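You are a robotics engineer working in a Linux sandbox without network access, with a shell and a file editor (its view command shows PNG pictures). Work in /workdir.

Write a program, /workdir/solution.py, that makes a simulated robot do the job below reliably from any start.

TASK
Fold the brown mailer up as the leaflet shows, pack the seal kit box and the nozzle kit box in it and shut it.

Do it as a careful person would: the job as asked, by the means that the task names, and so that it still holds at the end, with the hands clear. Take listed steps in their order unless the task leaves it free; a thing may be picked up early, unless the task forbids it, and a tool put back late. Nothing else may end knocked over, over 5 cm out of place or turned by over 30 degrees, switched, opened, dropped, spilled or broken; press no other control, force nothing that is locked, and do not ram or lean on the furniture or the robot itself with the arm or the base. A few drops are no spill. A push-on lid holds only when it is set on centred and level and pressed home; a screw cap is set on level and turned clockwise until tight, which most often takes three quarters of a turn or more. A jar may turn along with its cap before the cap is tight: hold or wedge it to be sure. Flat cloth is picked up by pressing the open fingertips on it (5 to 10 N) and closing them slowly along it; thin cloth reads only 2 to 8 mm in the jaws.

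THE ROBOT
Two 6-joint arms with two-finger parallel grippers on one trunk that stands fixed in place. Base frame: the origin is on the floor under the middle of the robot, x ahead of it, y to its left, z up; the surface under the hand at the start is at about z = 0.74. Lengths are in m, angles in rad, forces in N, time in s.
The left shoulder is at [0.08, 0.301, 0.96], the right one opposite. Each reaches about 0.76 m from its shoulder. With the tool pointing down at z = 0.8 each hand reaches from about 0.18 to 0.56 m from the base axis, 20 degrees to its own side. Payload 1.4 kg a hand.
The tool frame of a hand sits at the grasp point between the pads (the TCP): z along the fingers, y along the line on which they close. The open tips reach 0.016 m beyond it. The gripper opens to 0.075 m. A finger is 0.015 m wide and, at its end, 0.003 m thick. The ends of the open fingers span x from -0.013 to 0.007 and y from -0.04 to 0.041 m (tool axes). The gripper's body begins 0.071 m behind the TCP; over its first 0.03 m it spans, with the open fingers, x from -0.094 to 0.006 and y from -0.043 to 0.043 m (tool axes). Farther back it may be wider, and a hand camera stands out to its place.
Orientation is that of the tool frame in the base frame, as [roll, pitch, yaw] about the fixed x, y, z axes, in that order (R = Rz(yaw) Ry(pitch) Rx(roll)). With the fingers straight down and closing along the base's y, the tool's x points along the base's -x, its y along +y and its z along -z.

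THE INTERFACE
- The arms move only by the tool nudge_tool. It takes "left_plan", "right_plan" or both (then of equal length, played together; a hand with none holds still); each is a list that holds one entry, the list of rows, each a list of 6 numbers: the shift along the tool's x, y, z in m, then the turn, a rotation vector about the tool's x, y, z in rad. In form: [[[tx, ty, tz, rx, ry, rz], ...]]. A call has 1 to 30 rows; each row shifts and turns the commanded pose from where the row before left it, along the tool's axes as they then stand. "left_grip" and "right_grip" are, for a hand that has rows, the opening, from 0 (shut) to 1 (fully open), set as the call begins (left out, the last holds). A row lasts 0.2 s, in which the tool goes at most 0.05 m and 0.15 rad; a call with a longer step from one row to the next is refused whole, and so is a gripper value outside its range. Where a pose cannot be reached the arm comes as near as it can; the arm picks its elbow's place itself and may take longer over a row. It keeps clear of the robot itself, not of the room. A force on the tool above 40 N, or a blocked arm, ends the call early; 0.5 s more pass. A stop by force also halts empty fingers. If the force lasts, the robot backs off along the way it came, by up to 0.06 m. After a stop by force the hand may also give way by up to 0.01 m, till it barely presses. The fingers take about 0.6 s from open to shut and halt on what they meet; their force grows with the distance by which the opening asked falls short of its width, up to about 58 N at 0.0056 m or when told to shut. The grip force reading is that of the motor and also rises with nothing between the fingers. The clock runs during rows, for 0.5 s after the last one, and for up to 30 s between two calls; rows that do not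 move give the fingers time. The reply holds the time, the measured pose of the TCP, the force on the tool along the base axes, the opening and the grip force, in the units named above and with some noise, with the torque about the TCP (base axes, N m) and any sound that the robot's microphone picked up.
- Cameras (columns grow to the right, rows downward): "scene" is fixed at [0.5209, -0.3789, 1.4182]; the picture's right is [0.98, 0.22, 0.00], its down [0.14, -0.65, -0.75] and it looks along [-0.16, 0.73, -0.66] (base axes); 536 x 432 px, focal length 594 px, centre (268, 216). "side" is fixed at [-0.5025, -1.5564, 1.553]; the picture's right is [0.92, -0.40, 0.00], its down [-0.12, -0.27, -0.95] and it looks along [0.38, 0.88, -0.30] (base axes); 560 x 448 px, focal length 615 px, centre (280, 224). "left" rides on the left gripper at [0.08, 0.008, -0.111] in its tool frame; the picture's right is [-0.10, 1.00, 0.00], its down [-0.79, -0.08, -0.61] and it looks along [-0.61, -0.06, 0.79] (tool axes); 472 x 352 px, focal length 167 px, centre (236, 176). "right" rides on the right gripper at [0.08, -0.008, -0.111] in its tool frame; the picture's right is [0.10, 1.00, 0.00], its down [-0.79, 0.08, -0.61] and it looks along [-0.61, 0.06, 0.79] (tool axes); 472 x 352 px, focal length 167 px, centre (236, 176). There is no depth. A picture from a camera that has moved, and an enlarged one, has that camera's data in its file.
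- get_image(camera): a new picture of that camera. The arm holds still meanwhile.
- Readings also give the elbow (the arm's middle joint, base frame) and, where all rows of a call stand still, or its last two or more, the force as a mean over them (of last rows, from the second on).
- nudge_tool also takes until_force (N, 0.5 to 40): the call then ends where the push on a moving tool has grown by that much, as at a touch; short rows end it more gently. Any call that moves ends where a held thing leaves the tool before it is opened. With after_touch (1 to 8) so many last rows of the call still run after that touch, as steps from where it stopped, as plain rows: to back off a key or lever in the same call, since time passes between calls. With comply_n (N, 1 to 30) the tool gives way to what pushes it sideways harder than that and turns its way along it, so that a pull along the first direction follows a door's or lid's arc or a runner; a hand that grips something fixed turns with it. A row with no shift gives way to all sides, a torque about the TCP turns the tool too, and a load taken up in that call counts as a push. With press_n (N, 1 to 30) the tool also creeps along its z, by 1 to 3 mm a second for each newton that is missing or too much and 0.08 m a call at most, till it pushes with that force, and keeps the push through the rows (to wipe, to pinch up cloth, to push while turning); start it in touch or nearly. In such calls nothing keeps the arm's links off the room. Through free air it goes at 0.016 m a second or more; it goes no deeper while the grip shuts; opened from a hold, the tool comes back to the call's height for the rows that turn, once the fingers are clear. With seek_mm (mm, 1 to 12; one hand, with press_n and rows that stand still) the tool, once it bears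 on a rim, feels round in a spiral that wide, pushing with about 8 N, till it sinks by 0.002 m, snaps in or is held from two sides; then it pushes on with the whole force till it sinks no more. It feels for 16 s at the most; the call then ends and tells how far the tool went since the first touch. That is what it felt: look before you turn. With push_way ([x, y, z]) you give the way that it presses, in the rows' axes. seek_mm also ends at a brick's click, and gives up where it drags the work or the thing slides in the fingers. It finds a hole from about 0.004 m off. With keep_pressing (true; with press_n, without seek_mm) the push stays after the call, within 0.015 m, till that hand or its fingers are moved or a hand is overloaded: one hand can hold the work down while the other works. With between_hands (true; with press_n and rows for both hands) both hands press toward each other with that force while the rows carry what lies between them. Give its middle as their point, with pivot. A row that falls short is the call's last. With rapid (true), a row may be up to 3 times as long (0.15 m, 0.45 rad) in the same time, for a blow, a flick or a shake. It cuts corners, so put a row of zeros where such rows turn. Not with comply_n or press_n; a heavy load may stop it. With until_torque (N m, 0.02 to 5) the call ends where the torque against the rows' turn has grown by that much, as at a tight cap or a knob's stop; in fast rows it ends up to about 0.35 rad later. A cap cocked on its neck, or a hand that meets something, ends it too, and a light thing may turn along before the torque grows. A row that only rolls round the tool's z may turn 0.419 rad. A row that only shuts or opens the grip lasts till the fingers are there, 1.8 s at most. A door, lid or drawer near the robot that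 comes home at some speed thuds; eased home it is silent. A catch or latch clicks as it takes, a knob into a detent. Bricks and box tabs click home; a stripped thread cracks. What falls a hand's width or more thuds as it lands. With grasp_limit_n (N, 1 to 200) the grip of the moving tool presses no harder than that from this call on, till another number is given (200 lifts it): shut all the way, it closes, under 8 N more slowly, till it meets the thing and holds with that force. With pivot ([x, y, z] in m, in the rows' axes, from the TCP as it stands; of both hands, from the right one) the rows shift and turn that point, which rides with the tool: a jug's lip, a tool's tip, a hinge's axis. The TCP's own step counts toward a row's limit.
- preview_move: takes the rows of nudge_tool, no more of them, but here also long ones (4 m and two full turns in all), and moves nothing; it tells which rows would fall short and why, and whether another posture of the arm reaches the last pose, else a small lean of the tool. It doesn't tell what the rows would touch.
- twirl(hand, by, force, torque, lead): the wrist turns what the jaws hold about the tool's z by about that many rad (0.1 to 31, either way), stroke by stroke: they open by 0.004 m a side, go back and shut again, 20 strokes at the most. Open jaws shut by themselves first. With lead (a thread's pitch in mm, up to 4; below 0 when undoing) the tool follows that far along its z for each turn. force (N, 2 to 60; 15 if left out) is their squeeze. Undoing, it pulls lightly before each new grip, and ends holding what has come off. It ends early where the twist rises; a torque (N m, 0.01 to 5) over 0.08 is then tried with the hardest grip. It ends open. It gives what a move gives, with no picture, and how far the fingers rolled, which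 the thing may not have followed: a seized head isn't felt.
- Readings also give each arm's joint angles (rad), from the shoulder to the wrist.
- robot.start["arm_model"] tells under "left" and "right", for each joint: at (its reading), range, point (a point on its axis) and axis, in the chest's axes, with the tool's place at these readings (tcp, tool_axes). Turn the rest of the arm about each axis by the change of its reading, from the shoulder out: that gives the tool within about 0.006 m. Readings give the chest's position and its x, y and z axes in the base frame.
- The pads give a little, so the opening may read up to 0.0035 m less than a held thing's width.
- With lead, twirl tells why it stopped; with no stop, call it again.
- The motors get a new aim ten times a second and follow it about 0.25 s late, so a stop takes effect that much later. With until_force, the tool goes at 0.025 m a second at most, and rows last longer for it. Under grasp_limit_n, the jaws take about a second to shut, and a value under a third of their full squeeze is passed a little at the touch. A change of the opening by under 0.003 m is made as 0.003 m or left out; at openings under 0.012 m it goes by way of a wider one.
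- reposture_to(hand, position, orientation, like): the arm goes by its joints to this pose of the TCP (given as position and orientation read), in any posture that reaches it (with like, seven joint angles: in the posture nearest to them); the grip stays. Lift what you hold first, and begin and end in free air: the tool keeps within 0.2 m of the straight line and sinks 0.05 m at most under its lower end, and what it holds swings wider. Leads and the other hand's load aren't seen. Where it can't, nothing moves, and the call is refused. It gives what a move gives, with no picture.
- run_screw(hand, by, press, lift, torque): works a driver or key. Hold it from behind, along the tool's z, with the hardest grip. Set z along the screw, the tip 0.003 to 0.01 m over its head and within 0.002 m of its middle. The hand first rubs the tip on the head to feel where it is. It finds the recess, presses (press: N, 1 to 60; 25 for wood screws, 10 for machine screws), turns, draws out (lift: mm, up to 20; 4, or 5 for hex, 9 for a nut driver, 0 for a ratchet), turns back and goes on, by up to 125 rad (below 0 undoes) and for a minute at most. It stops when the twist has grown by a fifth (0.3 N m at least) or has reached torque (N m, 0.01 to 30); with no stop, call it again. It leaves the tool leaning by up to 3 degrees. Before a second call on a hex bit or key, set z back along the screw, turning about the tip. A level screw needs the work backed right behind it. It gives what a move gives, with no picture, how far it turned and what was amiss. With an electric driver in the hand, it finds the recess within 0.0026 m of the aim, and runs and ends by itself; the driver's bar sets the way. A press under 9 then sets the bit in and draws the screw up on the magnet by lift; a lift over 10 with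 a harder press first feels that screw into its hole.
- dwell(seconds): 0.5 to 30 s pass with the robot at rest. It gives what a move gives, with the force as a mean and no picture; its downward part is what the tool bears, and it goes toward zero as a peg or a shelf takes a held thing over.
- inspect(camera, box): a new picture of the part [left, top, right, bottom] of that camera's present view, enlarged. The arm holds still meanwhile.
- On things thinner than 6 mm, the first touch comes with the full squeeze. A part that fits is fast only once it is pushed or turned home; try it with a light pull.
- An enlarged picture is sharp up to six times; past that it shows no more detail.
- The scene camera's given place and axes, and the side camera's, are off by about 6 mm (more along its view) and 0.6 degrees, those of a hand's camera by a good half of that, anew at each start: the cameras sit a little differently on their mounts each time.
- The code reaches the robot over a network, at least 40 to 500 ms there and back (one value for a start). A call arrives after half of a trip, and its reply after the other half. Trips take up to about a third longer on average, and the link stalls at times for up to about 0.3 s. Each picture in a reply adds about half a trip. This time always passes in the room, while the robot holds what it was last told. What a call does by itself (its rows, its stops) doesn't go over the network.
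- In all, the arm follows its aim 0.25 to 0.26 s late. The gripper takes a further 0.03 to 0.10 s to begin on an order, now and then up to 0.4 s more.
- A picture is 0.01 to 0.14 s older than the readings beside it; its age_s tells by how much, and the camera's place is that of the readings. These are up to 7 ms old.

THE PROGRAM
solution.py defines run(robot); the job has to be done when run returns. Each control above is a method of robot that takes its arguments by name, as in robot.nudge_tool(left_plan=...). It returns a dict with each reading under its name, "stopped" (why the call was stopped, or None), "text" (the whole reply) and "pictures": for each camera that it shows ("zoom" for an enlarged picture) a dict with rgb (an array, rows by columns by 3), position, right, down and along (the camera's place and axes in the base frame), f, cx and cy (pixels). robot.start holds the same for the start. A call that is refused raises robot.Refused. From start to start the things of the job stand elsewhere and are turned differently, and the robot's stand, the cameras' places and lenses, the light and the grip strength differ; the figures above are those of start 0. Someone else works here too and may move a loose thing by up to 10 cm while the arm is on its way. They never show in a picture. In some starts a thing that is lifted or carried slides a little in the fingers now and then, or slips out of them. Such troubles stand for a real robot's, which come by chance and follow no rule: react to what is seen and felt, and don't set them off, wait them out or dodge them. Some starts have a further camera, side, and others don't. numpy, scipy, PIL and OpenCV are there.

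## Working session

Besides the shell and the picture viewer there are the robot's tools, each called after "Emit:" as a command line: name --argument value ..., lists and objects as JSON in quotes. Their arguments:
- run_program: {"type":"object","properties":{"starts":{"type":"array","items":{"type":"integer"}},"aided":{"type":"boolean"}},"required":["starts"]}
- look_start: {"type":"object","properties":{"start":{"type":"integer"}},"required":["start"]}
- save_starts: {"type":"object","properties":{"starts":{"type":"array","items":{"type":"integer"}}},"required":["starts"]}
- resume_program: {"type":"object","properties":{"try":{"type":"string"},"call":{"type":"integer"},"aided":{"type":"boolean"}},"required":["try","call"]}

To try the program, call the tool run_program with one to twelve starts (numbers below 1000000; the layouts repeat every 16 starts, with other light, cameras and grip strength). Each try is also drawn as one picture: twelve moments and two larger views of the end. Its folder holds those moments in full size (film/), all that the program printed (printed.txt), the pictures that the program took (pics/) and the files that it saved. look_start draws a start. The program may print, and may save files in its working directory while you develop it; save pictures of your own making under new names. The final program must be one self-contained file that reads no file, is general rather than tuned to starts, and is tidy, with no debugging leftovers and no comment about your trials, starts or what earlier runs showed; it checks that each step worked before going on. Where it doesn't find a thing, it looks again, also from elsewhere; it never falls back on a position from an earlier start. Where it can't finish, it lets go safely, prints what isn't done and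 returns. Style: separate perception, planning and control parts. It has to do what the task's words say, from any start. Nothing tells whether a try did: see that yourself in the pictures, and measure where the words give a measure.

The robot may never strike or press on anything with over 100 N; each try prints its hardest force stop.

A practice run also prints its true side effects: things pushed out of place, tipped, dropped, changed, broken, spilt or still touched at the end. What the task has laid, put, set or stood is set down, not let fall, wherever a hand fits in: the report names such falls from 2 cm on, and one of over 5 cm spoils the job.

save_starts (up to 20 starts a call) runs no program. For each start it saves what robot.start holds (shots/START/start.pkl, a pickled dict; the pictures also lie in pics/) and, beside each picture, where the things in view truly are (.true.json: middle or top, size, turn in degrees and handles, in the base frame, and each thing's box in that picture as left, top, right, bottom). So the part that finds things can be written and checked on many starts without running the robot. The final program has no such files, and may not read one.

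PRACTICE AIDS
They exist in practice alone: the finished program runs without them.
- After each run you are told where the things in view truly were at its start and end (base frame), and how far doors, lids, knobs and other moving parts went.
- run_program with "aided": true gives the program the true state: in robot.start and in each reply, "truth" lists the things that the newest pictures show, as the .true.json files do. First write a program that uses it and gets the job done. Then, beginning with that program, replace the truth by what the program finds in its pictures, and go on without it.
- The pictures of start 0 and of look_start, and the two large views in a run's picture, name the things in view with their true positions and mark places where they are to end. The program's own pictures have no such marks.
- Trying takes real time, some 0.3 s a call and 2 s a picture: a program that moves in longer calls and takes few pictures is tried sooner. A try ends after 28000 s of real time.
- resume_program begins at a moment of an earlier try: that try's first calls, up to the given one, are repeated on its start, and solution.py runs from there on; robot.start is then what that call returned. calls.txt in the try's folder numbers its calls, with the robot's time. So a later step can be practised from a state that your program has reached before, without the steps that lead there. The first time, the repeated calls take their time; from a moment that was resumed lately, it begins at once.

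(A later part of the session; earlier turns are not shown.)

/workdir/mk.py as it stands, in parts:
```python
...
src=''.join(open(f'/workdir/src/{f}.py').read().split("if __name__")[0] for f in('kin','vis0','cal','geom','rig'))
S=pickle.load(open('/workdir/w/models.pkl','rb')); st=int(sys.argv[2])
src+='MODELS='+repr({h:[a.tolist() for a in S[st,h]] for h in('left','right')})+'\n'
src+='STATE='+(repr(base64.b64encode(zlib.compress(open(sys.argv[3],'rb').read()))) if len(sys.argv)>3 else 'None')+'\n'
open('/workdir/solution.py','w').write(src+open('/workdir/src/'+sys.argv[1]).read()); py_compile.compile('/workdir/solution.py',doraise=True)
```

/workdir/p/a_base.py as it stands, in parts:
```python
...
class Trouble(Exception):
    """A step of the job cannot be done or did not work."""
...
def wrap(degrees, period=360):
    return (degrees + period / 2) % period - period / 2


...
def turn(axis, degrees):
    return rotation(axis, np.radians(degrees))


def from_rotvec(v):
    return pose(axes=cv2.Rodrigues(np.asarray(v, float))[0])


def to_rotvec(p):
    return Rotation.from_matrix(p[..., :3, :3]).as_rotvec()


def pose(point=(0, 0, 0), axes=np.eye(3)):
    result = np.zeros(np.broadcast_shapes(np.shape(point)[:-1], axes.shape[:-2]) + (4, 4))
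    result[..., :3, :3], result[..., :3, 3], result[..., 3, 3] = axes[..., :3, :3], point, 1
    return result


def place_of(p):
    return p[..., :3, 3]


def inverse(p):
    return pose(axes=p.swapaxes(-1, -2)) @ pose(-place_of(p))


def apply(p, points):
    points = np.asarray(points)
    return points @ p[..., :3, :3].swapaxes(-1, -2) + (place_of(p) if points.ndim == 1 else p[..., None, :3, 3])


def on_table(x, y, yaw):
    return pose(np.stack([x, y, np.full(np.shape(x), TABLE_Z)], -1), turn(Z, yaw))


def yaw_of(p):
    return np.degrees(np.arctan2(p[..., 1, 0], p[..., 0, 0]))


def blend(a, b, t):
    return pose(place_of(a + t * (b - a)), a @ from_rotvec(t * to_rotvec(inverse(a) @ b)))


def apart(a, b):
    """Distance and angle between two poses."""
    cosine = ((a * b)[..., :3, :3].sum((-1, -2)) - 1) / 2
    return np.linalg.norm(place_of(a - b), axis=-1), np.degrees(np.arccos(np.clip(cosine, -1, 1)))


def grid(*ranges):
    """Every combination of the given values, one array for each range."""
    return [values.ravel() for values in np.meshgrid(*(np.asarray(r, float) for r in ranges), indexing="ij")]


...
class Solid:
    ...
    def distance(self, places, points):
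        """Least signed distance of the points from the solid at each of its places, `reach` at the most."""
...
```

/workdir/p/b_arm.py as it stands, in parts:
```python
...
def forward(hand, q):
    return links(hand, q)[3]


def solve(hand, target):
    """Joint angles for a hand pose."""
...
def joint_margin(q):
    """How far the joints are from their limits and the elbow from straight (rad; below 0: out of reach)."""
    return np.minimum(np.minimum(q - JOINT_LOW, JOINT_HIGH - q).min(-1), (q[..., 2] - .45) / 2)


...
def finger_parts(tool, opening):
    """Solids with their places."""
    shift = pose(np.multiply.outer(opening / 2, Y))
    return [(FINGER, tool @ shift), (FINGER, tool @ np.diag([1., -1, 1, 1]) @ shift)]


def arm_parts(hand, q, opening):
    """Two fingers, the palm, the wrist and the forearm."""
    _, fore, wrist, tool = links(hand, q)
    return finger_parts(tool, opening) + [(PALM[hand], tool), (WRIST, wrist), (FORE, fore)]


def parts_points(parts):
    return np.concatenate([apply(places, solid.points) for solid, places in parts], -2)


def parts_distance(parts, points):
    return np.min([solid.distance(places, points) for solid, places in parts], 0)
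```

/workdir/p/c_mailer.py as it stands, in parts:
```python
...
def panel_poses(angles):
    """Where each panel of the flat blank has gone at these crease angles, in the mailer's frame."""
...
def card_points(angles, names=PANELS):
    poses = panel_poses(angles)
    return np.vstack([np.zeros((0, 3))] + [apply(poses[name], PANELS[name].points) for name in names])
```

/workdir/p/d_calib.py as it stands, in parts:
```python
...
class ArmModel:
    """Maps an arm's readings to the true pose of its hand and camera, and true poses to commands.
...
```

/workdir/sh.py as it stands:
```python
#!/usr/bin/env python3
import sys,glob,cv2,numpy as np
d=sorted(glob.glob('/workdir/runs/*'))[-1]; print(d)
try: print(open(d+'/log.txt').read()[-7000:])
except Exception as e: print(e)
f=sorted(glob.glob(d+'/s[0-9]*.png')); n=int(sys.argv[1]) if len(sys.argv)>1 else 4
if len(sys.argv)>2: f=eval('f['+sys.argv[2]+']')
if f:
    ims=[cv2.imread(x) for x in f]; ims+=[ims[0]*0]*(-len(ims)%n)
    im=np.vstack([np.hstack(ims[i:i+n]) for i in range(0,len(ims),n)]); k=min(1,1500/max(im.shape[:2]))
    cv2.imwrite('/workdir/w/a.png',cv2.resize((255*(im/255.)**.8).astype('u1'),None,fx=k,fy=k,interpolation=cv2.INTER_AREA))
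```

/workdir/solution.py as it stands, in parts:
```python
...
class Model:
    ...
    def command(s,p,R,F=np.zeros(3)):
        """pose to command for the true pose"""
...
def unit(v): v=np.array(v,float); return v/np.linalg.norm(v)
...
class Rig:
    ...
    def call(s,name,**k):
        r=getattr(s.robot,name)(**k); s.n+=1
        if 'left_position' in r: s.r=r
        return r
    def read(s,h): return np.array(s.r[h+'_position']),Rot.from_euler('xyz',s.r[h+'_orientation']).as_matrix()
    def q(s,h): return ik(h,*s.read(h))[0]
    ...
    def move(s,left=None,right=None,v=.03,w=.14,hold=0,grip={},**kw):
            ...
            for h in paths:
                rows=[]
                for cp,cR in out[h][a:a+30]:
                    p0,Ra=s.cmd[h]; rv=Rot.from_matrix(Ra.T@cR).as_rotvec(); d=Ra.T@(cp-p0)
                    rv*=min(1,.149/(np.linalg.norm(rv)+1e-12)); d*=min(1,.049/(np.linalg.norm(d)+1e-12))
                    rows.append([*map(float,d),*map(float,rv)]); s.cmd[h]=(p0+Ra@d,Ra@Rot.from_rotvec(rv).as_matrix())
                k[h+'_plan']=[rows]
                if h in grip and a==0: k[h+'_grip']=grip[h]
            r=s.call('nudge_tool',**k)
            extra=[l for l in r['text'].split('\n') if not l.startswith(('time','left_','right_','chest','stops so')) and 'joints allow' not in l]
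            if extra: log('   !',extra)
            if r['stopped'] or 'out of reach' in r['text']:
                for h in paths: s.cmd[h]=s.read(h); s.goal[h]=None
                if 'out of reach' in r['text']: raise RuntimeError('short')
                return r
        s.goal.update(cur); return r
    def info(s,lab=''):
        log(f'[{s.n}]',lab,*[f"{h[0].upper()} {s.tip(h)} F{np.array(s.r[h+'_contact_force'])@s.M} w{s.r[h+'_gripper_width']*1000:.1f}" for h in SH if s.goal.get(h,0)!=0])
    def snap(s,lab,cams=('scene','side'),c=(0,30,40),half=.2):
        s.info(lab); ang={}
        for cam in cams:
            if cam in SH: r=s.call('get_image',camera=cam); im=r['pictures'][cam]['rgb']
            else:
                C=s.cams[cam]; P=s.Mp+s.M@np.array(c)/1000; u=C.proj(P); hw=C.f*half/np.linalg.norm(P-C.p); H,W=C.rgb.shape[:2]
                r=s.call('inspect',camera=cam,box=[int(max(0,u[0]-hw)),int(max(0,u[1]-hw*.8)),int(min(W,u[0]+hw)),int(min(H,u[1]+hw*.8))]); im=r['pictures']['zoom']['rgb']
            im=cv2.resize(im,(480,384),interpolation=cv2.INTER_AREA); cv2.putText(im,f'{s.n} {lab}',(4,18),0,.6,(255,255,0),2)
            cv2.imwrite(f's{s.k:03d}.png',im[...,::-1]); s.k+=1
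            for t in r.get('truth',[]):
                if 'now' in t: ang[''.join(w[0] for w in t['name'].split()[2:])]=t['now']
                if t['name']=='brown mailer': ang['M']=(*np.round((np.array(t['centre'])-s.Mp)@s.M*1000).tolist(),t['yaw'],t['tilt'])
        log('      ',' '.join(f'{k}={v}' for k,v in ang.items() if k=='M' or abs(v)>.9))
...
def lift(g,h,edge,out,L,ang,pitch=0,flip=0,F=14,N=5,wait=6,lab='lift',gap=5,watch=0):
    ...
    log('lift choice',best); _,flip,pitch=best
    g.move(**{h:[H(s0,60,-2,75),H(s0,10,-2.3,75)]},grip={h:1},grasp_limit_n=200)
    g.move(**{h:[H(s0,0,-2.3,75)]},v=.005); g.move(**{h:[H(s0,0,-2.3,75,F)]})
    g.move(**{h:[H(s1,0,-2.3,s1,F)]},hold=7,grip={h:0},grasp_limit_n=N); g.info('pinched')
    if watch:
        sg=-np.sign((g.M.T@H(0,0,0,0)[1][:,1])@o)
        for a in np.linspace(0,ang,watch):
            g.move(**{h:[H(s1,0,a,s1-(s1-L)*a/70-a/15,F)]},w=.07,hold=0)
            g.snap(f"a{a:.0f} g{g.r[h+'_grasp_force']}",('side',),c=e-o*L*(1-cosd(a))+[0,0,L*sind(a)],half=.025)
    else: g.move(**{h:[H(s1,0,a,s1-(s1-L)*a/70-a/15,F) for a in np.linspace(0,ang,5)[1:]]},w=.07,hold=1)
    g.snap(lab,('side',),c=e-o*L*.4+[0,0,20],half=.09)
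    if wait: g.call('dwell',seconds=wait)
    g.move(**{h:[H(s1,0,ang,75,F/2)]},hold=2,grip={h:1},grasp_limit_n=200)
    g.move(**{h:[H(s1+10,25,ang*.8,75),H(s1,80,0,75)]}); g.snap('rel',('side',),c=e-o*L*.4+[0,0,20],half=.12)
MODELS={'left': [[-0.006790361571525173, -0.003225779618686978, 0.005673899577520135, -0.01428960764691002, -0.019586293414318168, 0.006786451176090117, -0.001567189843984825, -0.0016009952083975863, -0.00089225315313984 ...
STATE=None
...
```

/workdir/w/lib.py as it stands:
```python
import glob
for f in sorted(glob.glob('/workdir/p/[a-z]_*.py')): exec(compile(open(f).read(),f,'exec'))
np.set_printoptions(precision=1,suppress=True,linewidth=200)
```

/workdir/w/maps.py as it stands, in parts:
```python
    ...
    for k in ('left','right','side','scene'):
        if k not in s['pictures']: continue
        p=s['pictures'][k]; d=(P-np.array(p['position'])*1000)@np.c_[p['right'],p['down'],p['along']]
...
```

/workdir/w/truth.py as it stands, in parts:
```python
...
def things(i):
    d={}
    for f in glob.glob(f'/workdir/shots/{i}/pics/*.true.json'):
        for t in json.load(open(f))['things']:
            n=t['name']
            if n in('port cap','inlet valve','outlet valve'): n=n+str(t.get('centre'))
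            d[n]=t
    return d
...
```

View /workdir/w/a.png

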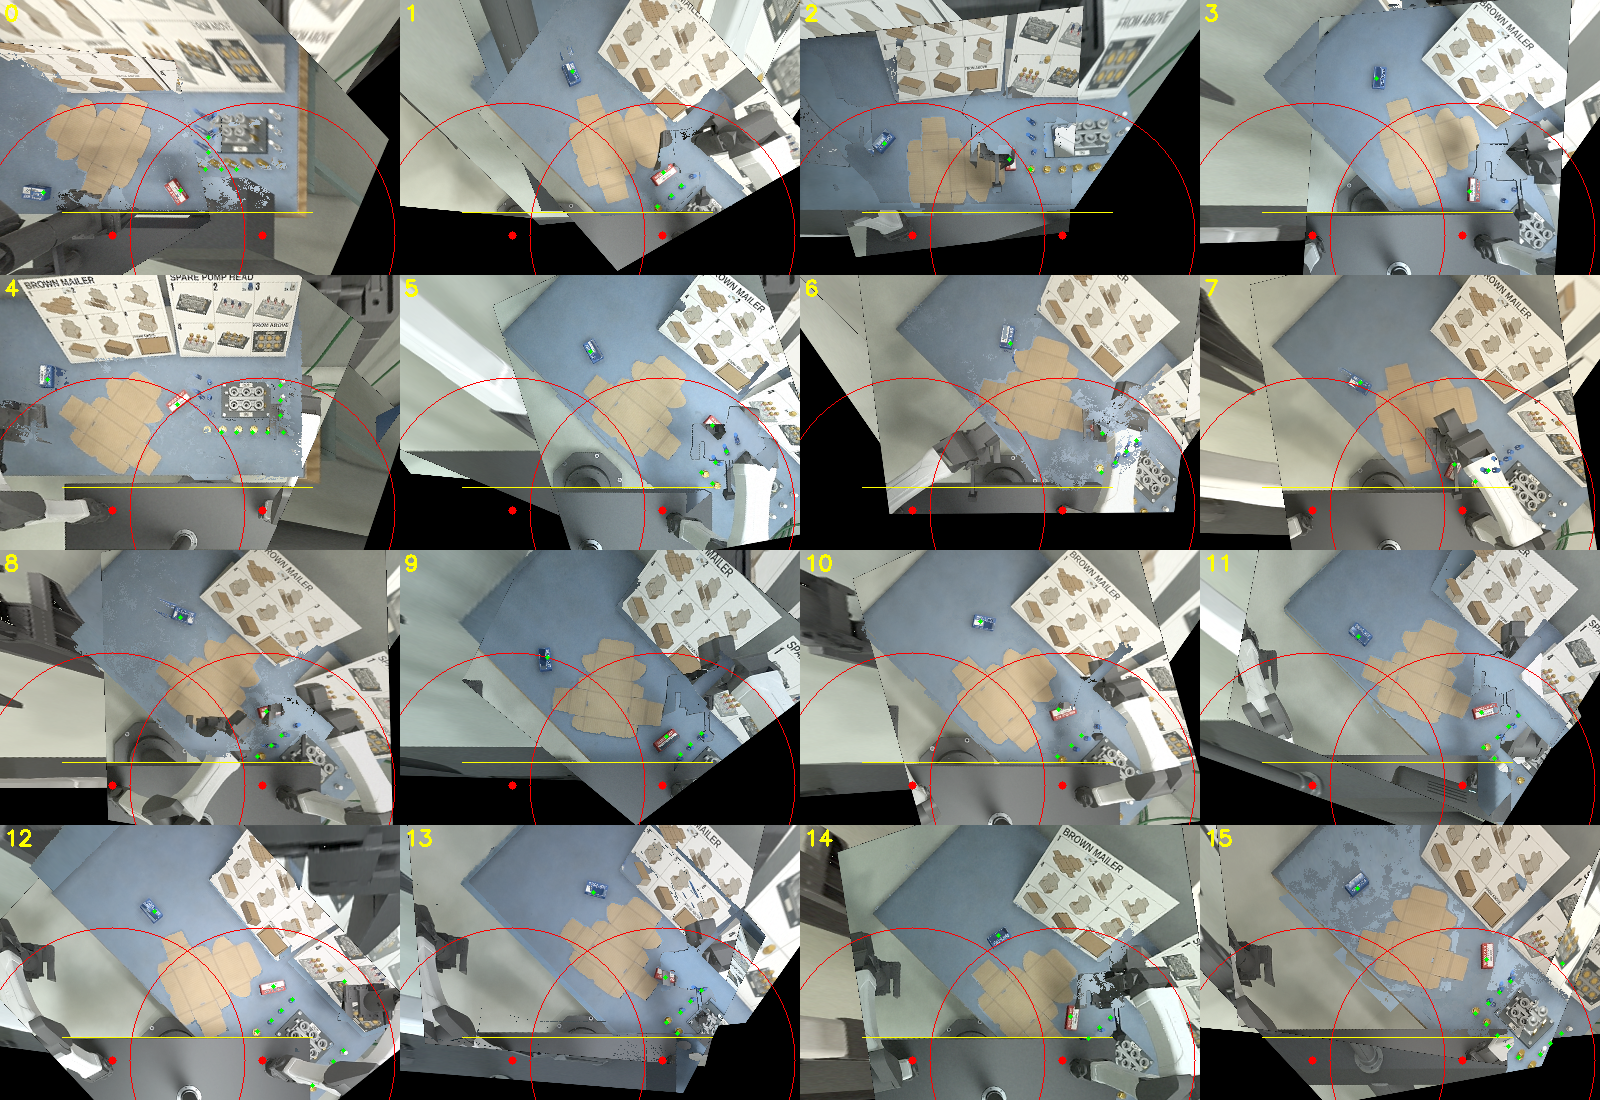

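```bash
cd /workdir
cat > p/f_plan.py <<'EOF'
# ======================================================================================
# Planning: what is where, and clear ways for the arms
# ======================================================================================

class Ground:
    """Heights of whatever stands round the work place, as a map of the table's plane."""
    CELL, LOW, SHAPE = 10.0, vec(-200, -900), (130, 180)

    def __init__(self, heights, table):
        self.heights, self.table = heights, table
        self.tops = np.full(self.SHAPE, -1000.0)
        for cells, drop in ((1, 0), (2, 15), (3, 40)):
            spread = cv2.dilate(heights, cv2.getStructuringElement(cv2.MORPH_ELLIPSE, (2 * cells + 1,) * 2))
            self.tops = np.maximum(self.tops, np.where(spread > 0, TABLE_Z + spread - drop, -1000))

    @classmethod
    def centres(cls):
        return np.stack(np.indices(cls.SHAPE), -1) * cls.CELL + cls.LOW

    def at(self, values, points):
        cells = np.rint((points[..., :2] - self.LOW) / self.CELL).astype(int)
        return values.ravel()[np.ravel_multi_index((cells[..., 0], cells[..., 1]), self.SHAPE, "clip")]

    def clearance(self, points):
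        return (points[..., 2] - self.at(self.tops, points)).min(-1)


@dataclass
class Scene:
    """The mailer's pose and crease angles, what lies in it (points in its frame), and the surroundings."""
    mailer: np.ndarray
    angles: dict
    ground: Ground
    contents: np.ndarray = field(default_factory=lambda: np.zeros((0, 3)))

    def points(self):
        return apply(self.mailer, np.vstack([card_points(self.angles), self.contents]))


def room_clearance(parts, ground):
    """Room left between an arm and the table, the things on it and the robot's own trunk."""
    fingers, rest = parts_points(parts[:2]), parts_points(parts[2:])
    both = np.concatenate([fingers, rest], -2)
    trunk = np.maximum(both[..., 0] - TRUNK_FRONT, both[..., 2] - TRUNK_TOP).min(-1) - 20
    return np.minimum(np.minimum(trunk, rest[..., 2].min(-1) - TABLE_Z - 4), ground.clearance(both))


def arm_gap(parts, other):
    """Room left between an arm and the points of the other one, beyond what the robot insists on."""
    return np.minimum(parts_distance(parts[:2], other) - 12, parts_distance(parts[2:], other) - 30)


class Router:
    """Finds ways through free air for one arm while everything else stands still."""
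    ROOM = 12

    def __init__(self, hand, opening, scene, other_arm, load=None):
        self.hand, self.opening, self.ground, self.other_arm = hand, opening, scene.ground, other_arm
        self.card, self.load = scene.points(), load
        self.random = np.random.default_rng(0)

    def clearance(self, q, stride=3):
        parts = arm_parts(self.hand, q, self.opening)
        room = [parts_distance(parts, self.card[::stride]) - BOARD / 2, room_clearance(parts, self.ground) + 8,
                arm_gap(parts, self.other_arm) + 8, place_of(parts[2][1])[..., 2] - TABLE_Z,
                np.where(joint_margin(q) > .02, np.inf, -100)]
        if self.load:
            solid, grip = self.load
            places = parts[2][1] @ grip
            points = apply(places, solid.points)
            room += [solid.distance(places, self.card[::stride]), self.ground.clearance(points),
                     points[..., 2].min(-1) - TABLE_Z]
        return np.min(room, 0)

    def way_out(self, q):
        """The straight way from a tight place into free air that keeps the most room."""
        tool, steps = forward(self.hand, q), np.arange(0, 200, 8.0)
        back = -tool[:3, 2]
        ways = [back, Z] + [unit(back + k * sign * tool[:3, axis]) for k in (.3, .8, 3) for sign in (1, -1) for axis in (0, 1)]
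        best, best_score = None, -np.inf
        for number, way in enumerate(ways):
            path = solve(self.hand, pose(np.outer(steps, way)) @ tool)
            room = self.clearance(path, 1)
            free = np.flatnonzero(room > self.ROOM + 3)
            if len(free):
                path, room = path[:free[0] + 1], room[:free[0] + 1]
                score = np.minimum(room[1:] - room[0], 2).min(initial=2) - .004 * steps[free[0]] - .01 * number
                if score > best_score and room.min() > min(room[0] - 1.5, 3):
                    best, best_score = path, score
        if best is None:
            raise Trouble(f"the {self.hand} hand has no clear way in or out")
        return list(best)

    @staticmethod
    def line(a, b):
        return np.linspace(a, b, int(np.abs((b - a) * (5, 5, 4, 3, 2.5, 1.2)).sum() * 6) + 2)

    def free(self, a, b):
        return self.clearance(self.line(a, b)).min() > self.ROOM

    def connect(self, start, goal):
        """Corner points of a way between two postures, found by growing a tree from each."""
        if self.free(start, goal):
            return [start, goal]
        trees = [[(start, None)], [(goal, None)]]
        for attempt in range(1200):
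            aim = start + self.random.random() * (goal - start) + self.random.normal(0, .25 + attempt / 1500, 6)
            ends = []
            for tree in trees[::1 if attempt % 2 else -1]:
                near = min(tree, key=lambda node: np.abs(node[0] - aim).sum())
                line = self.line(near[0], aim)
                reached = np.argmin(np.r_[self.clearance(line)[1:] > self.ROOM, False])
                if not reached:
                    break
                tree.append((line[reached], near))
                ends.append(line[reached])
                aim = ends[0]
            if len(ends) == 2 and np.allclose(*ends):
                return self.shorten(self.branch(trees[0][-1])[::-1] + self.branch(trees[1][-1])[1:])
        raise Trouble(f"the {self.hand} arm has no clear way")

    @staticmethod
    def branch(node):
        return [node[0]] + (Router.branch(node[1]) if node[1] else [])

    def shorten(self, corners):
        for _ in range(3):
            points = [p for a, b in zip(corners, corners[1:]) for p in np.linspace(a, b, 3, endpoint=False)] + corners[-1:]
            corners, at = points[:1], 0
            while at < len(points) - 1:
                at = next((k for k in range(len(points) - 1, at + 1, -1) if self.free(points[at], points[k])), at + 1)
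                corners.append(points[at])
        return corners

    def route(self, start, goal):
        """Hand poses for the way out of the start, the way through free air, and the way in to the goal."""
        leave, arrive = self.way_out(start), self.way_out(goal)[::-1]
        corners = self.connect(leave[-1], arrive[0])
        middle = [q for a, b in zip(corners, corners[1:]) for q in self.line(a, b)[1:]]
        return [forward(self.hand, np.array(part)) for part in (leave, middle, arrive)]


# ======================================================================================
# Planning: choosing among ways to make a stroke
# ======================================================================================

@dataclass
class Strokes:
    """Candidates for one stroke of a hand, in the mailer's frame. Axis 0 counts candidates, axis 1 stations.

    `states` are the crease angles at each station. The fingertips may touch the panels in `touched`,
    and the whole fingers those in `held`.
    """
    tools: np.ndarray
    openings: np.ndarray
    states: list
    cost: np.ndarray
    touched: tuple = ()
    held: tuple = ()
    notes: dict = field(default_factory=dict)

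    def __post_init__(self):
        self.openings = np.broadcast_to(self.openings, self.tools.shape[:2]).astype(float)
        self.cost = np.broadcast_to(self.cost, len(self.tools)).astype(float)

    def __len__(self):
        return len(self.tools)

    def __getitem__(self, which):
        return replace(self, tools=self.tools[which], openings=self.openings[which], cost=self.cost[which],
                       notes={name: values[which] for name, values in self.notes.items()})

    def keep(self, room, least, enough, weight):
        """Drops the candidates with too little room and charges the others for what they lack."""
        return replace(self, cost=self.cost + weight * (1 - np.minimum(room / enough, 1)) ** 2)[room >= least]

    def best(self, count):
        return self[np.argsort(self.cost)[:count]]


def clear_of_card(strokes, hand, contents):
    """The candidates whose hand touches the card only where it should."""
    room = np.full(len(strokes), np.inf)
    for station in np.argsort(-np.abs(np.arange(len(strokes.states)) - len(strokes.states) / 2)):
        alive = np.flatnonzero(room >= 1)
        state = strokes.states[station]
        others = [name for name in PANELS if name not in strokes.touched + strokes.held]
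        apart_from, touched = np.vstack([card_points(state, others), contents]), card_points(state, strokes.touched)
        everything = np.vstack([card_points(state), contents])[::3]
        for some in np.array_split(alive, len(alive) // 200 + 1) if len(alive) else ():
            tools = strokes.tools[some, station]
            fingers = finger_parts(tools, strokes.openings[some, station])
            tips = cKDTree(np.vstack([place_of(places) for _, places in fingers]))
            near = np.vstack([apart_from[tips.query(apart_from, distance_upper_bound=125)[0] < 125],
                              touched[tips.query(touched)[0] > 18]])
            room[some] = np.min([room[some], parts_distance(fingers, near) - BOARD / 2,
                                 (PALM[hand].distance(tools, everything) - BOARD / 2) * .6 - 1], 0)
    return strokes.keep(room, 1, 8, 3)


def within_reach(strokes, hand, mailer):
    margin = joint_margin(solve(hand, mailer @ strokes.tools)).min(1)
    return strokes.keep(margin, .08, .3, 1.5)


def clear_of_room(strokes, hand, scene):
    parts = arm_parts(hand, solve(hand, scene.mailer @ strokes.tools), strokes.openings)
    return strokes.keep(room_clearance(parts, scene.ground).min(1), 0, 15, 1.5)


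def arm_clear_of_card(strokes, hand, scene):
    room = np.full(len(strokes), np.inf)
    for station, state in enumerate(strokes.states):
        parts = arm_parts(hand, solve(hand, scene.mailer @ strokes.tools[:, station]), 0.0)
        room = np.minimum(room, parts_distance(parts[3:], apply(scene.mailer, card_points(state)[::5])))
    return strokes.keep(room, 8, 20, 1)


def feasible(strokes, hand, scene):
    """The candidates that this arm can make, cheapest first."""
    strokes = clear_of_room(within_reach(strokes, hand, scene.mailer), hand, scene)
    return arm_clear_of_card(clear_of_card(strokes, hand, scene.contents).best(300), hand, scene).best(300)


def swept_points(strokes, hand, mailer):
    """Points on the arm all through the first candidate."""
    parts = arm_parts(hand, solve(hand, mailer @ strokes.tools[0]), strokes.openings[0])
    return parts_points(parts).reshape(-1, 3)


def clear_of_arm(strokes, hand, mailer, other_arm):
    parts = arm_parts(hand, solve(hand, mailer @ strokes.tools[:, 0]), strokes.openings[:, 0])
    return strokes.keep(arm_gap(parts, other_arm), 0, 20, 1.5)


EOF
cat > p/h_control.py <<'EOF'
# ======================================================================================
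# Control
# ======================================================================================

@dataclass
class Way:
    """A true pose for a hand in the base frame, and the force that its point `at` is to exert there."""
    tool: np.ndarray
    force: np.ndarray = field(default_factory=lambda: np.zeros(3))
    at: np.ndarray = field(default_factory=lambda: np.zeros(3))

    def toward(self, other, t):
        return Way(blend(self.tool, other.tool, t), self.force + t * (other.force - self.force),
                   self.at + t * (other.at - self.at))


class Arms:
    """Moves the hands along true poses and keeps the newest readings."""

    def __init__(self, robot):
        self.robot, self.reading = robot, robot.start
        self.models = {hand: ArmModel(hand, inverse(self.read(hand)) @ picture_pose(robot.start["pictures"][hand]))
                       for hand in HANDS}
        self.aim = {hand: self.read(hand) for hand in HANDS}
        self.last = {hand: Way(self.tool(hand)) for hand in HANDS}

    def call(self, name, **arguments):
        try:
            reply = getattr(self.robot, name)(**arguments)
        except self.robot.Refused as reason:
            raise Trouble(f"{name} was refused: {reason}") from None
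        if "left_position" in reply:
            self.reading = reply
        return reply

    def read(self, hand):
        axes = Rotation.from_euler("xyz", self.reading[hand + "_orientation"]).as_matrix()
        return pose(np.multiply(self.reading[hand + "_position"], 1000), axes) @ pose(TCP_TO_TIP * Z)

    def joints(self, hand):
        return solve(hand, self.read(hand))

    def tool(self, hand):
        return self.models[hand].tool(self.joints(hand))

    def opening(self, hand):
        return self.reading[hand + "_gripper_width"] * 1000

    def points(self, hand):
        return parts_points(arm_parts(hand, solve(hand, self.tool(hand)), self.opening(hand)))

    def wait(self, seconds):
        self.call("dwell", seconds=seconds)

    def move(self, ways, step=8, swing=7, rest=0, openings=None, **options):
        """Leads each hand through its list of ways, by `step` mm and `swing` degrees a row at the most."""
        rows = {hand: [] for hand in ways}
        for number in range(max(map(len, ways.values()))):
            goals = {hand: path[min(number, len(path) - 1)] for hand, path in ways.items()}
            count = 1 + int(max(max(*np.divide(apart(self.last[hand].tool, goal.tool), (step, swing)),
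                                    np.linalg.norm(goal.force - self.last[hand].force) / 5) for hand, goal in goals.items()))
            for hand, goal in goals.items():
                rows[hand] += [self.last[hand].toward(goal, (k + 1) / count) for k in range(count)]
                self.last[hand] = goal
        rows = {hand: path + path[-1:] * rest for hand, path in rows.items()}
        grips = {hand + "_grip": float(np.clip(width / FULL_OPENING, 0, 1)) for hand, width in (openings or {}).items()}
        for first in range(0, max(map(len, rows.values())), 30):
            plans = {hand + "_plan": [[self.row(hand, way) for way in path[first:first + 30]]] for hand, path in rows.items()}
            reply = self.call("nudge_tool", **plans, **(grips if first == 0 else {}), **options)
            if reply["stopped"] or "out of reach" in reply["text"]:
                for hand in ways:
                    self.aim[hand], self.last[hand] = self.read(hand), Way(self.tool(hand))
                raise Trouble(f"a move ended early: {reply['stopped'] or 'out of reach'}")

    def row(self, hand, way):
        """The next row of a plan: the step of the commanded TCP toward this way."""
        to_tcp = pose(-TCP_TO_TIP * Z)
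        goal = forward(hand, self.models[hand].command(way.tool, way.force, way.at))
        change = inverse(self.aim[hand] @ to_tcp) @ goal @ to_tcp
        shift, swing = place_of(change), to_rotvec(change)
        shift, swing = shift * 49 / max(np.linalg.norm(shift), 49), swing * .149 / max(np.linalg.norm(swing), .149)
        self.aim[hand] = self.aim[hand] @ to_tcp @ pose(shift, from_rotvec(swing)) @ inverse(to_tcp)
        return [*(shift / 1000).tolist(), *swing.tolist()]

    def grip(self, hand, opening, force=200, rest=3):
        self.move({hand: [self.last[hand]]}, rest=rest, openings={hand: opening}, grasp_limit_n=force)

    def travel(self, hand, goal, opening, scene, load=None):
        """Takes a hand through free air to a pose. Its opening changes on the way, unless it carries a load."""
        def router(width):
            return Router(hand, width, scene, self.points(OTHER[hand]), load)

        leave = router(self.opening(hand)).way_out(solve(hand, self.last[hand].tool))
        if len(leave) > 1:
            self.move({hand: [Way(forward(hand, leave[-1]))]}, step=12)
        if not load and abs(opening - self.opening(hand)) > 3:
            wide = router(max(opening, self.opening(hand))).way_out(leave[-1])
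            self.move({hand: [Way(forward(hand, wide[-1]))]}, step=12)
            self.grip(hand, opening, rest=2)
        leave, middle, arrive = router(opening).route(solve(hand, self.last[hand].tool), solve(hand, goal))
        self.move({hand: thin_out([leave[-1], *middle], 25, 7)}, step=25)
        if len(arrive) > 1:
            self.move({hand: [Way(goal)]}, step=10)


def thin_out(tools, step, swing):
    """Ways through just as many of the poses as keep them within a row of each other."""
    kept = [tools[0]]
    for before, tool in zip(tools, tools[1:]):
        if max(np.divide(apart(kept[-1], tool), (step, swing))) >= 1 and kept[-1] is not before:
            kept.append(before)
    return [Way(tool) for tool in kept + [tools[-1]]]


def picture_pose(picture):
    u, _, v = np.linalg.svd(np.c_[picture["right"], picture["down"], picture["along"]])
    return pose(np.multiply(picture["position"], 1000), u @ v)


EOF
cat > p/g_strokes.py <<'EOF'
# ======================================================================================
# Planning: the strokes that fold the card
# ======================================================================================

def sprung_back(bend):
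    """The angle at which a crease comes to rest after being held at this one."""
    return .65 * max(min(bend, 140) - 12, 0)


@dataclass
class Roll:
    """One hand raises a flap: a finger pins the card behind the crease while the other carries the edge round."""
    flap: str
    length: float           # from the crease to the edge that is pushed
    spots: tuple            # places along the crease
    start: float
    roll: float
    held: tuple
    gap: float = 4.5

    def __post_init__(self):
        edge = self.length * vec(cos(self.start), sin(self.start))
        self.first_roll = -2.3 if self.start < 5 else 0.0
        self.behind = np.sqrt((FULL_OPENING - self.gap) ** 2 - 0) - edge[0]
        self.height = self.length * sin(self.start - self.first_roll) - self.behind * sin(self.first_roll)

    def angle(self, roll):
        return min(140, roll + np.degrees(np.arcsin(min(1, (self.height + self.behind * sin(roll)) / self.length))))

    def opening(self, roll):
        return self.behind * cos(roll) + self.length * cos(self.angle(roll) - roll)

    def tool(self, notes, roll, opening, height=0.0):
        """The hand's pose, and the point of it that pins the card."""
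        panel = PANELS[self.flap]
        spot, flip, pitch = (np.asarray(notes[name]) for name in ("spot", "flip", "pitch"))
        across = np.multiply.outer(flip, panel.axis)
        upright = pose(axes=np.stack([across, np.cross(-Z, across), np.broadcast_to(-Z, across.shape)], -1))
        pin = np.stack([TIP_HALF_WIDTH * np.sign(pitch), -np.sign(upright[..., :3, 1] @ panel.out) * opening / 2, 0 * flip], -1)
        on_card = panel.pivot - self.behind * panel.out + np.multiply.outer(spot, np.abs(panel.axis)) + (BOARD / 2 + height) * Z
        return pose(on_card) @ turn(panel.axis, roll) @ upright @ turn(Y, -pitch) @ pose(-pin), pin

    def strokes(self, angles):
        notes = dict(zip(("spot", "flip", "pitch"), grid(self.spots, (1, -1), np.arange(-40, 46, 5))))
        rolls = np.linspace(self.first_roll, self.roll, 4)
        stations = [(rolls[0], FULL_OPENING, 30, self.start), (rolls[0], FULL_OPENING, 0, self.start)]
        stations += [(roll, self.opening(roll), 0, self.angle(roll)) for roll in rolls[1:]]
        stations += [(self.roll * .9, FULL_OPENING, 5, max(self.start, sprung_back(self.angle(self.roll))))]
        return Strokes(np.stack([self.tool(notes, *station[:3])[0] for station in stations], 1),
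                       [station[1] for station in stations], [{**angles, self.flap: station[3]} for station in stations],
                       (notes["pitch"] / 35) ** 2, held=self.held, notes=notes)


def choose(strokes, scene, hands=HANDS):
    """The hand and the candidate that do this stroke best."""
    options = [(hand, feasible(strokes, hand, scene)[:1]) for hand in hands]
    options = [option for option in options if len(option[1])]
    if not options:
        raise Trouble("no arm can make the stroke")
    return min(options, key=lambda option: option[1].cost[0])


EOF
cat > p/j_job.py <<'EOF'
# ======================================================================================
# The job
# ======================================================================================

PARKED = {hand: pose((270, -MIRROR[hand] * 360, 1000), TOOL_DOWN) for hand in HANDS}


class Job:
    def __init__(self, arms, scene):
        self.arms, self.scene = arms, scene

    def park(self, *hands):
        for hand in hands:
            if apart(self.arms.last[hand].tool, PARKED[hand])[0] > 5:
                self.arms.travel(hand, PARKED[hand], self.arms.opening(hand), self.scene)

    def roll_up(self, roll, hands=HANDS, wait=10, squeeze=9, press=22):
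        arms, mailer = self.arms, self.scene.mailer
        hand, stroke = choose(roll.strokes(self.scene.angles), self.scene, hands)
        notes = {name: values[0] for name, values in stroke.notes.items()}
        log('roll', roll.flap, hand, notes, stroke.cost, 'behind', roll.behind, 'to', roll.angle(roll.roll))

        def way(angle, opening, height=0.0, force=0.0):
            tool, pin = roll.tool(notes, angle, opening, height)
            return Way(mailer @ tool, -force * Z, pin)

        self.park(OTHER[hand])
        first = roll.first_roll
        arms.travel(hand, way(first, FULL_OPENING, 12).tool, FULL_OPENING, self.scene)
        arms.move({hand: [way(first, FULL_OPENING), way(first, FULL_OPENING, 0, press)]}, step=5)
        arms.move({hand: [way(first, roll.opening(first), 0, press)]}, rest=7, openings={hand: 0}, grasp_limit_n=squeeze)
        self.info('pinched')
        arms.move({hand: [way(a, roll.opening(a), 0, press) for a in np.linspace(first, roll.roll, 7)[1:]]}, swing=4, rest=1)
        arms.wait(wait)
        self.snap('rolled')
        arms.move({hand: [way(roll.roll * .9, FULL_OPENING, 0, press / 2)]}, step=15, rest=1, openings={hand: FULL_OPENING},
                  grasp_limit_n=200)
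        arms.move({hand: [way(roll.roll * .8, FULL_OPENING, 6), way(roll.roll * .2, FULL_OPENING, 12), way(0, FULL_OPENING, 25)]})
        self.look()
        self.snap('released')


EOF
mkdir -p dev && cat > dev/harness.py <<'EOF'
# ---------------- development harness (aided) ----------------
import pickle,base64,zlib,time,traceback
np.set_printoptions(precision=1,suppress=True,linewidth=200,legacy='1.25')
LOG=open('log.txt','w')
def log(*a): print(*[round(float(x),2) if isinstance(x,(float,np.floating)) else x for x in a],file=LOG,flush=True)
TNAME={'front wall':'front','back wall':'back','lid':'lid','tuck flap':'tuck'}
for _s in SIDES: TNAME.update({f'{_s} front ear':f'{_s} front ear',f'{_s} back ear':f'{_s} back ear',f'{_s} outer wall':f'{_s} outer',f'{_s} wall top':f'{_s} top',f'{_s} inner wall':f'{_s} inner',f'{_s} lid wing':f'{_s} wing'})
def short(n): return ''.join(w[0] for w in n.split()) if ' ' in n else n
class Dev:
    n=0; k=0; things={}; tilt=0; cams={}
_call=Arms.call
def call(self,name,**kw):
    r=_call(self,name,**kw); Dev.n+=1
    extra=[l for l in r['text'].split('\n') if not l.startswith(('time','left_','right_','chest','stops so')) and 'joints allow' not in l]
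    if extra and name in('nudge_tool','dwell'): log('   !',Dev.n,' | '.join(extra)[:300])
    return r
Arms.call=call
def absorb(truth,scene):
    pts=[];M=None
    for t in truth:
        n=t['name']
        if n=='brown mailer': M=t
        elif n[13:] in TNAME:
            p=TNAME[n[13:]]; scene.angles[p]=t['now']
            if p in('front','back','left outer','right outer','left top','right top','lid','tuck'): pts.append((p,np.array(t['pivot'])*1000))
        elif 'mailer' not in n and 'centre' in t: Dev.things[n if 'kit' in n else n+str(np.round(t['centre'][:2],2))]=t
    if M is None: return
    P=panel_poses(scene.angles); Dev.tilt=M['tilt']
    A=np.array([[0,0,0]]+[apply(P[p],PANELS[p].pivot) for p,_ in pts]); B=np.array([np.array(M['centre'])*1000]+[b for _,b in pts])
    x=least_squares(lambda x:np.r_[(apply(on_table(*x),A)-B)[:,:2].ravel(),wrap(x[2]-M['yaw'])],[*B[0,:2],M['yaw']],loss='soft_l1').x
    scene.mailer=on_table(*x)
def true_ground(kits=True):
    C=Ground.centres(); H=np.zeros(Ground.SHAPE)
    for n,t in Dev.things.items():
        if 'kit' in n and t['foot_top_z'][0]>.7415: continue
        d=(C-np.array(t['centre'][:2])*1000)@turn(Z,t['yaw'])[:2,:2]
        H[(abs(d)<np.array(t['size'][:2])*500+3).all(-1)]=t['foot_top_z'][1]*1000-740
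    u=C@unit(vec(1,-1)); H=np.maximum(H,np.clip((u-LEAF)*3.5,0,270))
    return Ground(H,u>LEAF-455)
LEAF=615
def look(self):
    tr=[]
    for c in Dev.cams: tr+=self.arms.call('get_image',camera=c)['truth']
    absorb(tr,self.scene); self.scene.ground=true_ground()
def info(self,lab=''):
    a=self.arms; Mi=inverse(self.scene.mailer)
    log(f'[{Dev.n}]',lab,*[f"{h[0].upper()} {place_of(Mi@a.tool(h))} err{Mi[:3,:3]@place_of(a.tool(h)-a.last[h].tool)} F{Mi[:3,:3]@a.reading[h+'_contact_force']} w{a.opening(h):.1f}" for h in HANDS if a.tool(h)[2,3]<990])
def snap(self,lab,cams=('side',),c=(0,30,50),half=170):
    self.info(lab); sc=Scene(self.scene.mailer,{},None); tr=[]
    for cam in cams:
        if cam in HANDS: r=self.arms.call('get_image',camera=cam); im=r['pictures'][cam]['rgb']
        else:
            T,f,W,H=Dev.cams[cam]; d=apply(inverse(T)@self.scene.mailer,vec(*c)); u=vec(W,H)/2+f*d[:2]/d[2]; hw=f*half/d[2]
            r=self.arms.call('inspect',camera=cam,box=[int(max(0,u[0]-hw)),int(max(0,u[1]-hw*.8)),int(min(W,u[0]+hw)),int(min(H,u[1]+hw*.8))]); im=r['pictures']['zoom']['rgb']
        im=cv2.resize(im,(480,384),interpolation=cv2.INTER_AREA); cv2.putText(im,f'{Dev.n} {lab}',(4,18),0,.6,(255,255,0),2)
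        cv2.imwrite(f's{Dev.k:03d}.png',im[...,::-1]); Dev.k+=1; tr+=r.get('truth',[])
    absorb(tr,sc); D=inverse(self.scene.mailer)@sc.mailer
    log('      ',f'dM={np.r_[place_of(D)[:2],yaw_of(D)]} tilt={Dev.tilt}',' '.join(f'{short(k)}={v:.0f}' for k,v in sc.angles.items() if abs(v)>.9))
def save(self,name):
    a=self.arms
    pickle.dump(dict(n=Dev.n,things=Dev.things,cams=Dev.cams,aim=a.aim,last={h:w.__dict__ for h,w in a.last.items()},models={h:m.__dict__ for h,m in a.models.items()},
        mailer=self.scene.mailer,angles=self.scene.angles,contents=self.scene.contents,w={h:a.opening(h) for h in HANDS}),open(name+'.st','wb'))
    M=self.scene.mailer; log('SAVED',name,'call',Dev.n,'mailer',np.r_[place_of(M)[:2],yaw_of(M)])
Job.look,Job.info,Job.snap,Job.save=look,info,snap,save
def setup(robot):
    if STATE:
        d=pickle.loads(zlib.decompress(base64.b64decode(STATE))); a=Arms.__new__(Arms); a.robot,a.reading=robot,robot.start
        Dev.n,Dev.things,Dev.cams=d['n'],d['things'],d['cams']; a.aim=d['aim']; a.last={h:Way(**w) for h,w in d['last'].items()}; a.models={}
        for h,m in d['models'].items(): a.models[h]=ArmModel(h,None); a.models[h].__dict__.update(m)
        j=Job(a,Scene(d['mailer'],d['angles'],true_ground(),d['contents']))
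        if 'left_position' not in a.reading: a.wait(.5)
        return j
    a=Arms(robot)
    for h in HANDS:
        x,cp,cR=map(np.array,MODELS[h]); x[6:9]*=1000; x[11:13]*=1000; x[19:22]*=1000
        a.models[h]=ArmModel(h,pose(cp*1000-16*Z,cR)); a.models[h].values=x; a.last[h]=Way(a.tool(h))
    Dev.cams={k:(picture_pose(p),p['f'],p['rgb'].shape[1],p['rgb'].shape[0]) for k,p in robot.start['pictures'].items() if k not in HANDS}
    s=Scene(None,{},None); absorb(robot.start['truth'],s); s.ground=true_ground()
    return Job(a,s)
def run(robot):
    j=setup(robot); t=time.time()
    try: main(j)
    except Exception as e: log('ABORT',traceback.format_exc()[-500:] if not isinstance(e,Trouble) else e); j.snap('abort',('side','scene'))
    log('took',time.time()-t)
EOF
cat > b.py <<'EOF'
#!/usr/bin/env python3
"""b.py EXP [state] : p/*.py + dev/harness.py + dev/EXP.py -> solution.py"""
import sys,pickle,base64,zlib,py_compile,glob,os
src=''.join(open(f).read() for f in sorted(glob.glob('/workdir/p/[a-z]_*.py')))
S=pickle.load(open('/workdir/w/models.pkl','rb')); st=int(os.environ.get('ST',9))
src+='MODELS='+repr({h:[a.tolist() for a in S[st,h]] for h in('left','right')})+'\n'
src+='STATE='+(repr(base64.b64encode(zlib.compress(open(sys.argv[2],'rb').read()))) if len(sys.argv)>2 else 'None')+'\n'
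open('/workdir/solution.py','w').write(src+open('/workdir/dev/harness.py').read()+open(f'/workdir/dev/{sys.argv[1]}.py').read()); py_compile.compile('/workdir/solution.py',doraise=True)
EOF
cat > dry.py <<'EOF'
#!/usr/bin/env python3
"""kinematic dry run of solution.py (card does not move unless EXPECT sets it)"""
import sys,pickle,os
os.chdir('/tmp'); exec(compile(open('/workdir/solution.py').read(),'/workdir/solution.py','exec'))
sys.path.insert(0,'/workdir/w'); import truth
class Fake:
    class Refused(Exception): pass
    def __init__(s,st):
        s.start=pickle.load(open(f'/workdir/shots/{st}/start.pkl','rb')); s.start['truth']=list(truth.things(st).values()); s.w={h:.075 for h in HANDS}
        s.c={h:pose(np.array(s.start[h+'_position'])*1000,Rotation.from_euler('xyz',s.start[h+'_orientation']).as_matrix()) for h in HANDS}
        if STATE:
            d=pickle.loads(zlib.decompress(base64.b64decode(STATE))); s.c={h:d['aim'][h]@pose(-16*Z) for h in HANDS}; s.w={h:w/1000 for h,w in d['w'].items()}; s.start.update(s.rep())
    def rep(s):
        r={'truth':[],'stopped':None,'text':'time','pictures':{k:{'rgb':np.zeros((10,10,3),'u1')} for k in('zoom','left','right','scene','side')}}
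        for h in HANDS: r.update({h+'_position':place_of(s.c[h])/1000,h+'_orientation':Rotation.from_matrix(s.c[h][:3,:3]).as_euler('xyz'),h+'_contact_force':[0,0,0],h+'_moment':[0,0,0],h+'_gripper_width':s.w[h],h+'_grasp_force':0})
        return r
    def nudge_tool(s,**k):
        for h in HANDS:
            if h+'_grip' in k: s.w[h]=k[h+'_grip']*.075
            for row in k.get(h+'_plan',[[]])[0]: s.c[h]=s.c[h]@pose(np.array(row[:3])*1000,from_rotvec(row[3:]))
        return s.rep()
    def __getattr__(s,n): return lambda **k: s.rep()
DRY=True
run(Fake(int(os.environ.get('ST',9))))
print(''.join(l for l in open('/tmp/log.txt') if not l.startswith(('[','     '))))
EOF
chmod +x b.py dry.py; cat > dev/e1.py <<'EOF'
def main(j):
    j.park('left','right'); j.look()
    for k in range(3):
        a=j.scene.angles['front']
        if a>75: break
        j.roll_up(Roll('front',63.1,(-60,-40,40,60),a,50,('floor','front')))
        if 'DRY' in globals(): j.scene.angles['front']=[25,50,83][k]
    j.save('front')
EOF
./b.py e1 && ./dry.py
```

```text
roll front right {'spot': -60.0, 'flip': -1.0, 'pitch': 30.0} [0.7] behind 7.4 to 57.74
roll front right {'spot': -40.0, 'flip': -1.0, 'pitch': 30.0} [0.8] behind 13.31 to 85.75
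roll front right {'spot': 40.0, 'flip': -1.0, 'pitch': 35.0} [1.4] behind 29.94 to 140
SAVED front call 41 mailer [389.1 -88.1 -98.8]
took 2.28
```

Emit:
run_program --starts '[9]' --aided true

```text
start 9: the program ran to its end; ended at 93 s after 42 calls; force stops 0; side effects: none; picture: runs/024_start9/film.png
truly, at the start (base frame, m): brown mailer middle [0.389, -0.088, 0.741], turned -99.0 degrees; seal kit box middle [0.572, 0.161, 0.75], turned -174.0 degrees; brown mailer inside top [0.393, -0.089, 0.743], turned -99.0 degrees; nozzle kit box middle [0.255, -0.316, 0.75], turned -52.0 degrees; brown mailer right wall top middle [0.365, -0.241, 0.741], turned to -0.0 degrees (shut 90.0, open 0.0); brown mailer right inner wall middle [0.36, -0.275, 0.741], turned to -0.0 degrees (shut 90.0, open 0.0); brown mailer right front ear middle [0.292, -0.182, 0.741], turned to -0.0 degrees (shut 90.0, open 0.0); brown mailer right outer wall middle [0.371, -0.207, 0.741], turned to -0.0 degrees (shut 90.0, open 0.0); brown mailer right back ear middle [0.453, -0.207, 0.741], turned to 0.0 degrees (shut 90.0, open 0.0); brown mailer front wall middle [0.308, -0.075, 0.741], turned to 0.0 degrees (shut 90.0, open 0.0); inlet valve middle [0.182, -0.37, 0.753], turned -135.0 degrees; inlet valve middle [0.224, -0.412, 0.753], turned -110.0 degrees; brown mailer back wall middle [0.471, -0.101, 0.741], turned to -0.0 degrees (shut 90.0, open 0.0); inlet valve middle [0.267, -0.455, 0.753], turned -85.0 degrees; brown mailer right lid wing middle [0.536, -0.213, 0.741], turned to 0.0 degrees (shut 90.0, open 0.0); brown mailer left front ear middle [0.325, 0.031, 0.741], turned to -0.0 degrees (shut 90.0, open 0.0)
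truly, at the end (base frame, m): brown mailer middle [0.411, -0.089, 0.741], turned -99.0 degrees; seal kit box middle [0.572, 0.161, 0.75], turned -174.0 degrees; brown mailer inside top [0.415, -0.09, 0.743], turned -99.0 degrees; nozzle kit box middle [0.255, -0.316, 0.75], turned -52.0 degrees; brown mailer front wall middle [0.356, -0.08, 0.772], turned to 81.4 degrees (shut 90.0, open 0.0); brown mailer left front ear middle [0.373, 0.026, 0.771], turned to -0.6 degrees (shut 90.0, open 0.0); brown mailer left outer wall middle [0.431, 0.029, 0.742], turned to 0.2 degrees (shut 90.0, open 0.0); brown mailer left wall top middle [0.436, 0.064, 0.742], turned to -0.1 degrees (shut 90.0, open 0.0); brown mailer left inner wall middle [0.442, 0.097, 0.742], turned to -0.1 degrees (shut 90.0, open 0.0); brown mailer right front ear middle [0.339, -0.186, 0.771], turned to -0.6 degrees (shut 90.0, open 0.0); brown mailer left back ear middle [0.509, 0.004, 0.742], turned to 0.3 degrees (shut 90.0, open 0.0); brown mailer back wall middle [0.493, -0.102, 0.742], turned to 0.0 degrees (shut 90.0, open 0.0); brown mailer right outer wall middle [0.392, -0.208, 0.742], turned to 0.1 degrees (shut 90.0, open 0.0); brown mailer right wall top middle [0.386, -0.242, 0.742], turned to -0.1 degrees (shut 90.0, open 0.0); brown mailer right back ear middle [0.475, -0.208, 0.742], turned to 0.0 degrees (shut 90.0, open 0.0); brown mailer left lid wing middle [0.59, -0.017, 0.742], turned to 0.1 degrees (shut 90.0, open 0.0)
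truly, parts that move: brown mailer right wall top turns from 90 (shut) to 0 (open) degrees: -0 at the start, -0.1 to -0 on the way, -0.1 at the end; brown mailer right inner wall turns from 90 (shut) to 0 (open) degrees: -0 at the start, -0.1 to -0 on the way, -0.1 at the end; brown mailer right front ear turns from 90 (shut) to 0 (open) degrees: -0 at the start, -5.4 to -0 on the way, -0.6 at the end; brown mailer right outer wall turns from 90 (shut) to 0 (open) degrees: -0 at the start, -0 to 0.6 on the way, 0.1 at the end; brown mailer right back ear turns from 90 (shut) to 0 (open) degrees: 0 at the start, 0 to 0 on the way, 0 at the end; brown mailer front wall turns from 90 (shut) to 0 (open) degrees: 0 at the start, 0 to 137.5 on the way, 81.4 at the end; brown mailer back wall turns from 90 (shut) to 0 (open) degrees: -0 at the start, -0 to 0.1 on the way, 0 at the end; brown mailer right lid wing turns from 90 (shut) to 0 (open) degrees: 0 at the start, 0 to 0 on the way, 0 at the end
```

```bash
cd /workdir && ./sh.py 3
```

```text
/workdir/runs/024_start9
roll front right {'spot': -60.0, 'flip': -1.0, 'pitch': 30.0} [0.7] behind 7.4 to 57.74
[8] pinched R [-54.1 -85.2  -0.3] err[11.1 -5.7 -4.9] F[ 0.   0.5 21.6] w68.8
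[10] rolled R [-58.9 -50.3   2. ] err[  6.3  13.1 -28.7] F[-1.1  2.5 16.2] w0.0
       dM=[ 1. -0.  1.] tilt=0 front=15
[15] released R [-63.9 -90.8  29. ] err[ 0.6  0.8 -2. ] F[-2.6  4.7 -2. ] w74.7
       dM=[-0.  0.  0.] tilt=0 front=15
roll front right {'spot': -40.0, 'flip': -1.0, 'pitch': 30.0} [1.] behind 9.44 to 71.51
[21] pinched R [-34.9 -80.6   1. ] err[10.3 -3.3 -5. ] F[ 1.8 -0.5 21.1] w70.5
[23] rolled R [-40.5 -63.   25. ] err[ 4.7 -2.4 -4.7] F[ 0.6 -2.3 22.2] w58.0
       dM=[0.7 3.6 0. ] tilt=0 front=64
[28] released R [-43.2 -86.9  29.8] err[ 0.4 -0.2 -1.2] F[-2.2  2.8 -0.4] w75.0
       dM=[0. 0. 0.] tilt=0 front=35
roll front right {'spot': -60.0, 'flip': -1.0, 'pitch': 35.0} [1.2] behind 18.69 to 102.9
[34] pinched R [-55.9 -65.1   0.2] err[ 9.   2.9 -6.3] F[-0.8  2.5 17.5] w46.4
[36] rolled R [-60.3 -42.7   4.3] err[  4.6   3.5 -20.1] F[-1.4  1.5 18.2] w2.5
       dM=[ 1.  -0.  -0.4] tilt=0 front=138 lfe=-5 rfe=-5
[41] released R [-63.5 -76.   29.6] err[ 0.7 -0.2 -1.8] F[-1.5  2.7 -1.1] w74.8
       dM=[ 0. -0.  0.] tilt=0 front=81
SAVED front call 42 mailer [411.3 -89.  -99.3]
took 95.67
```

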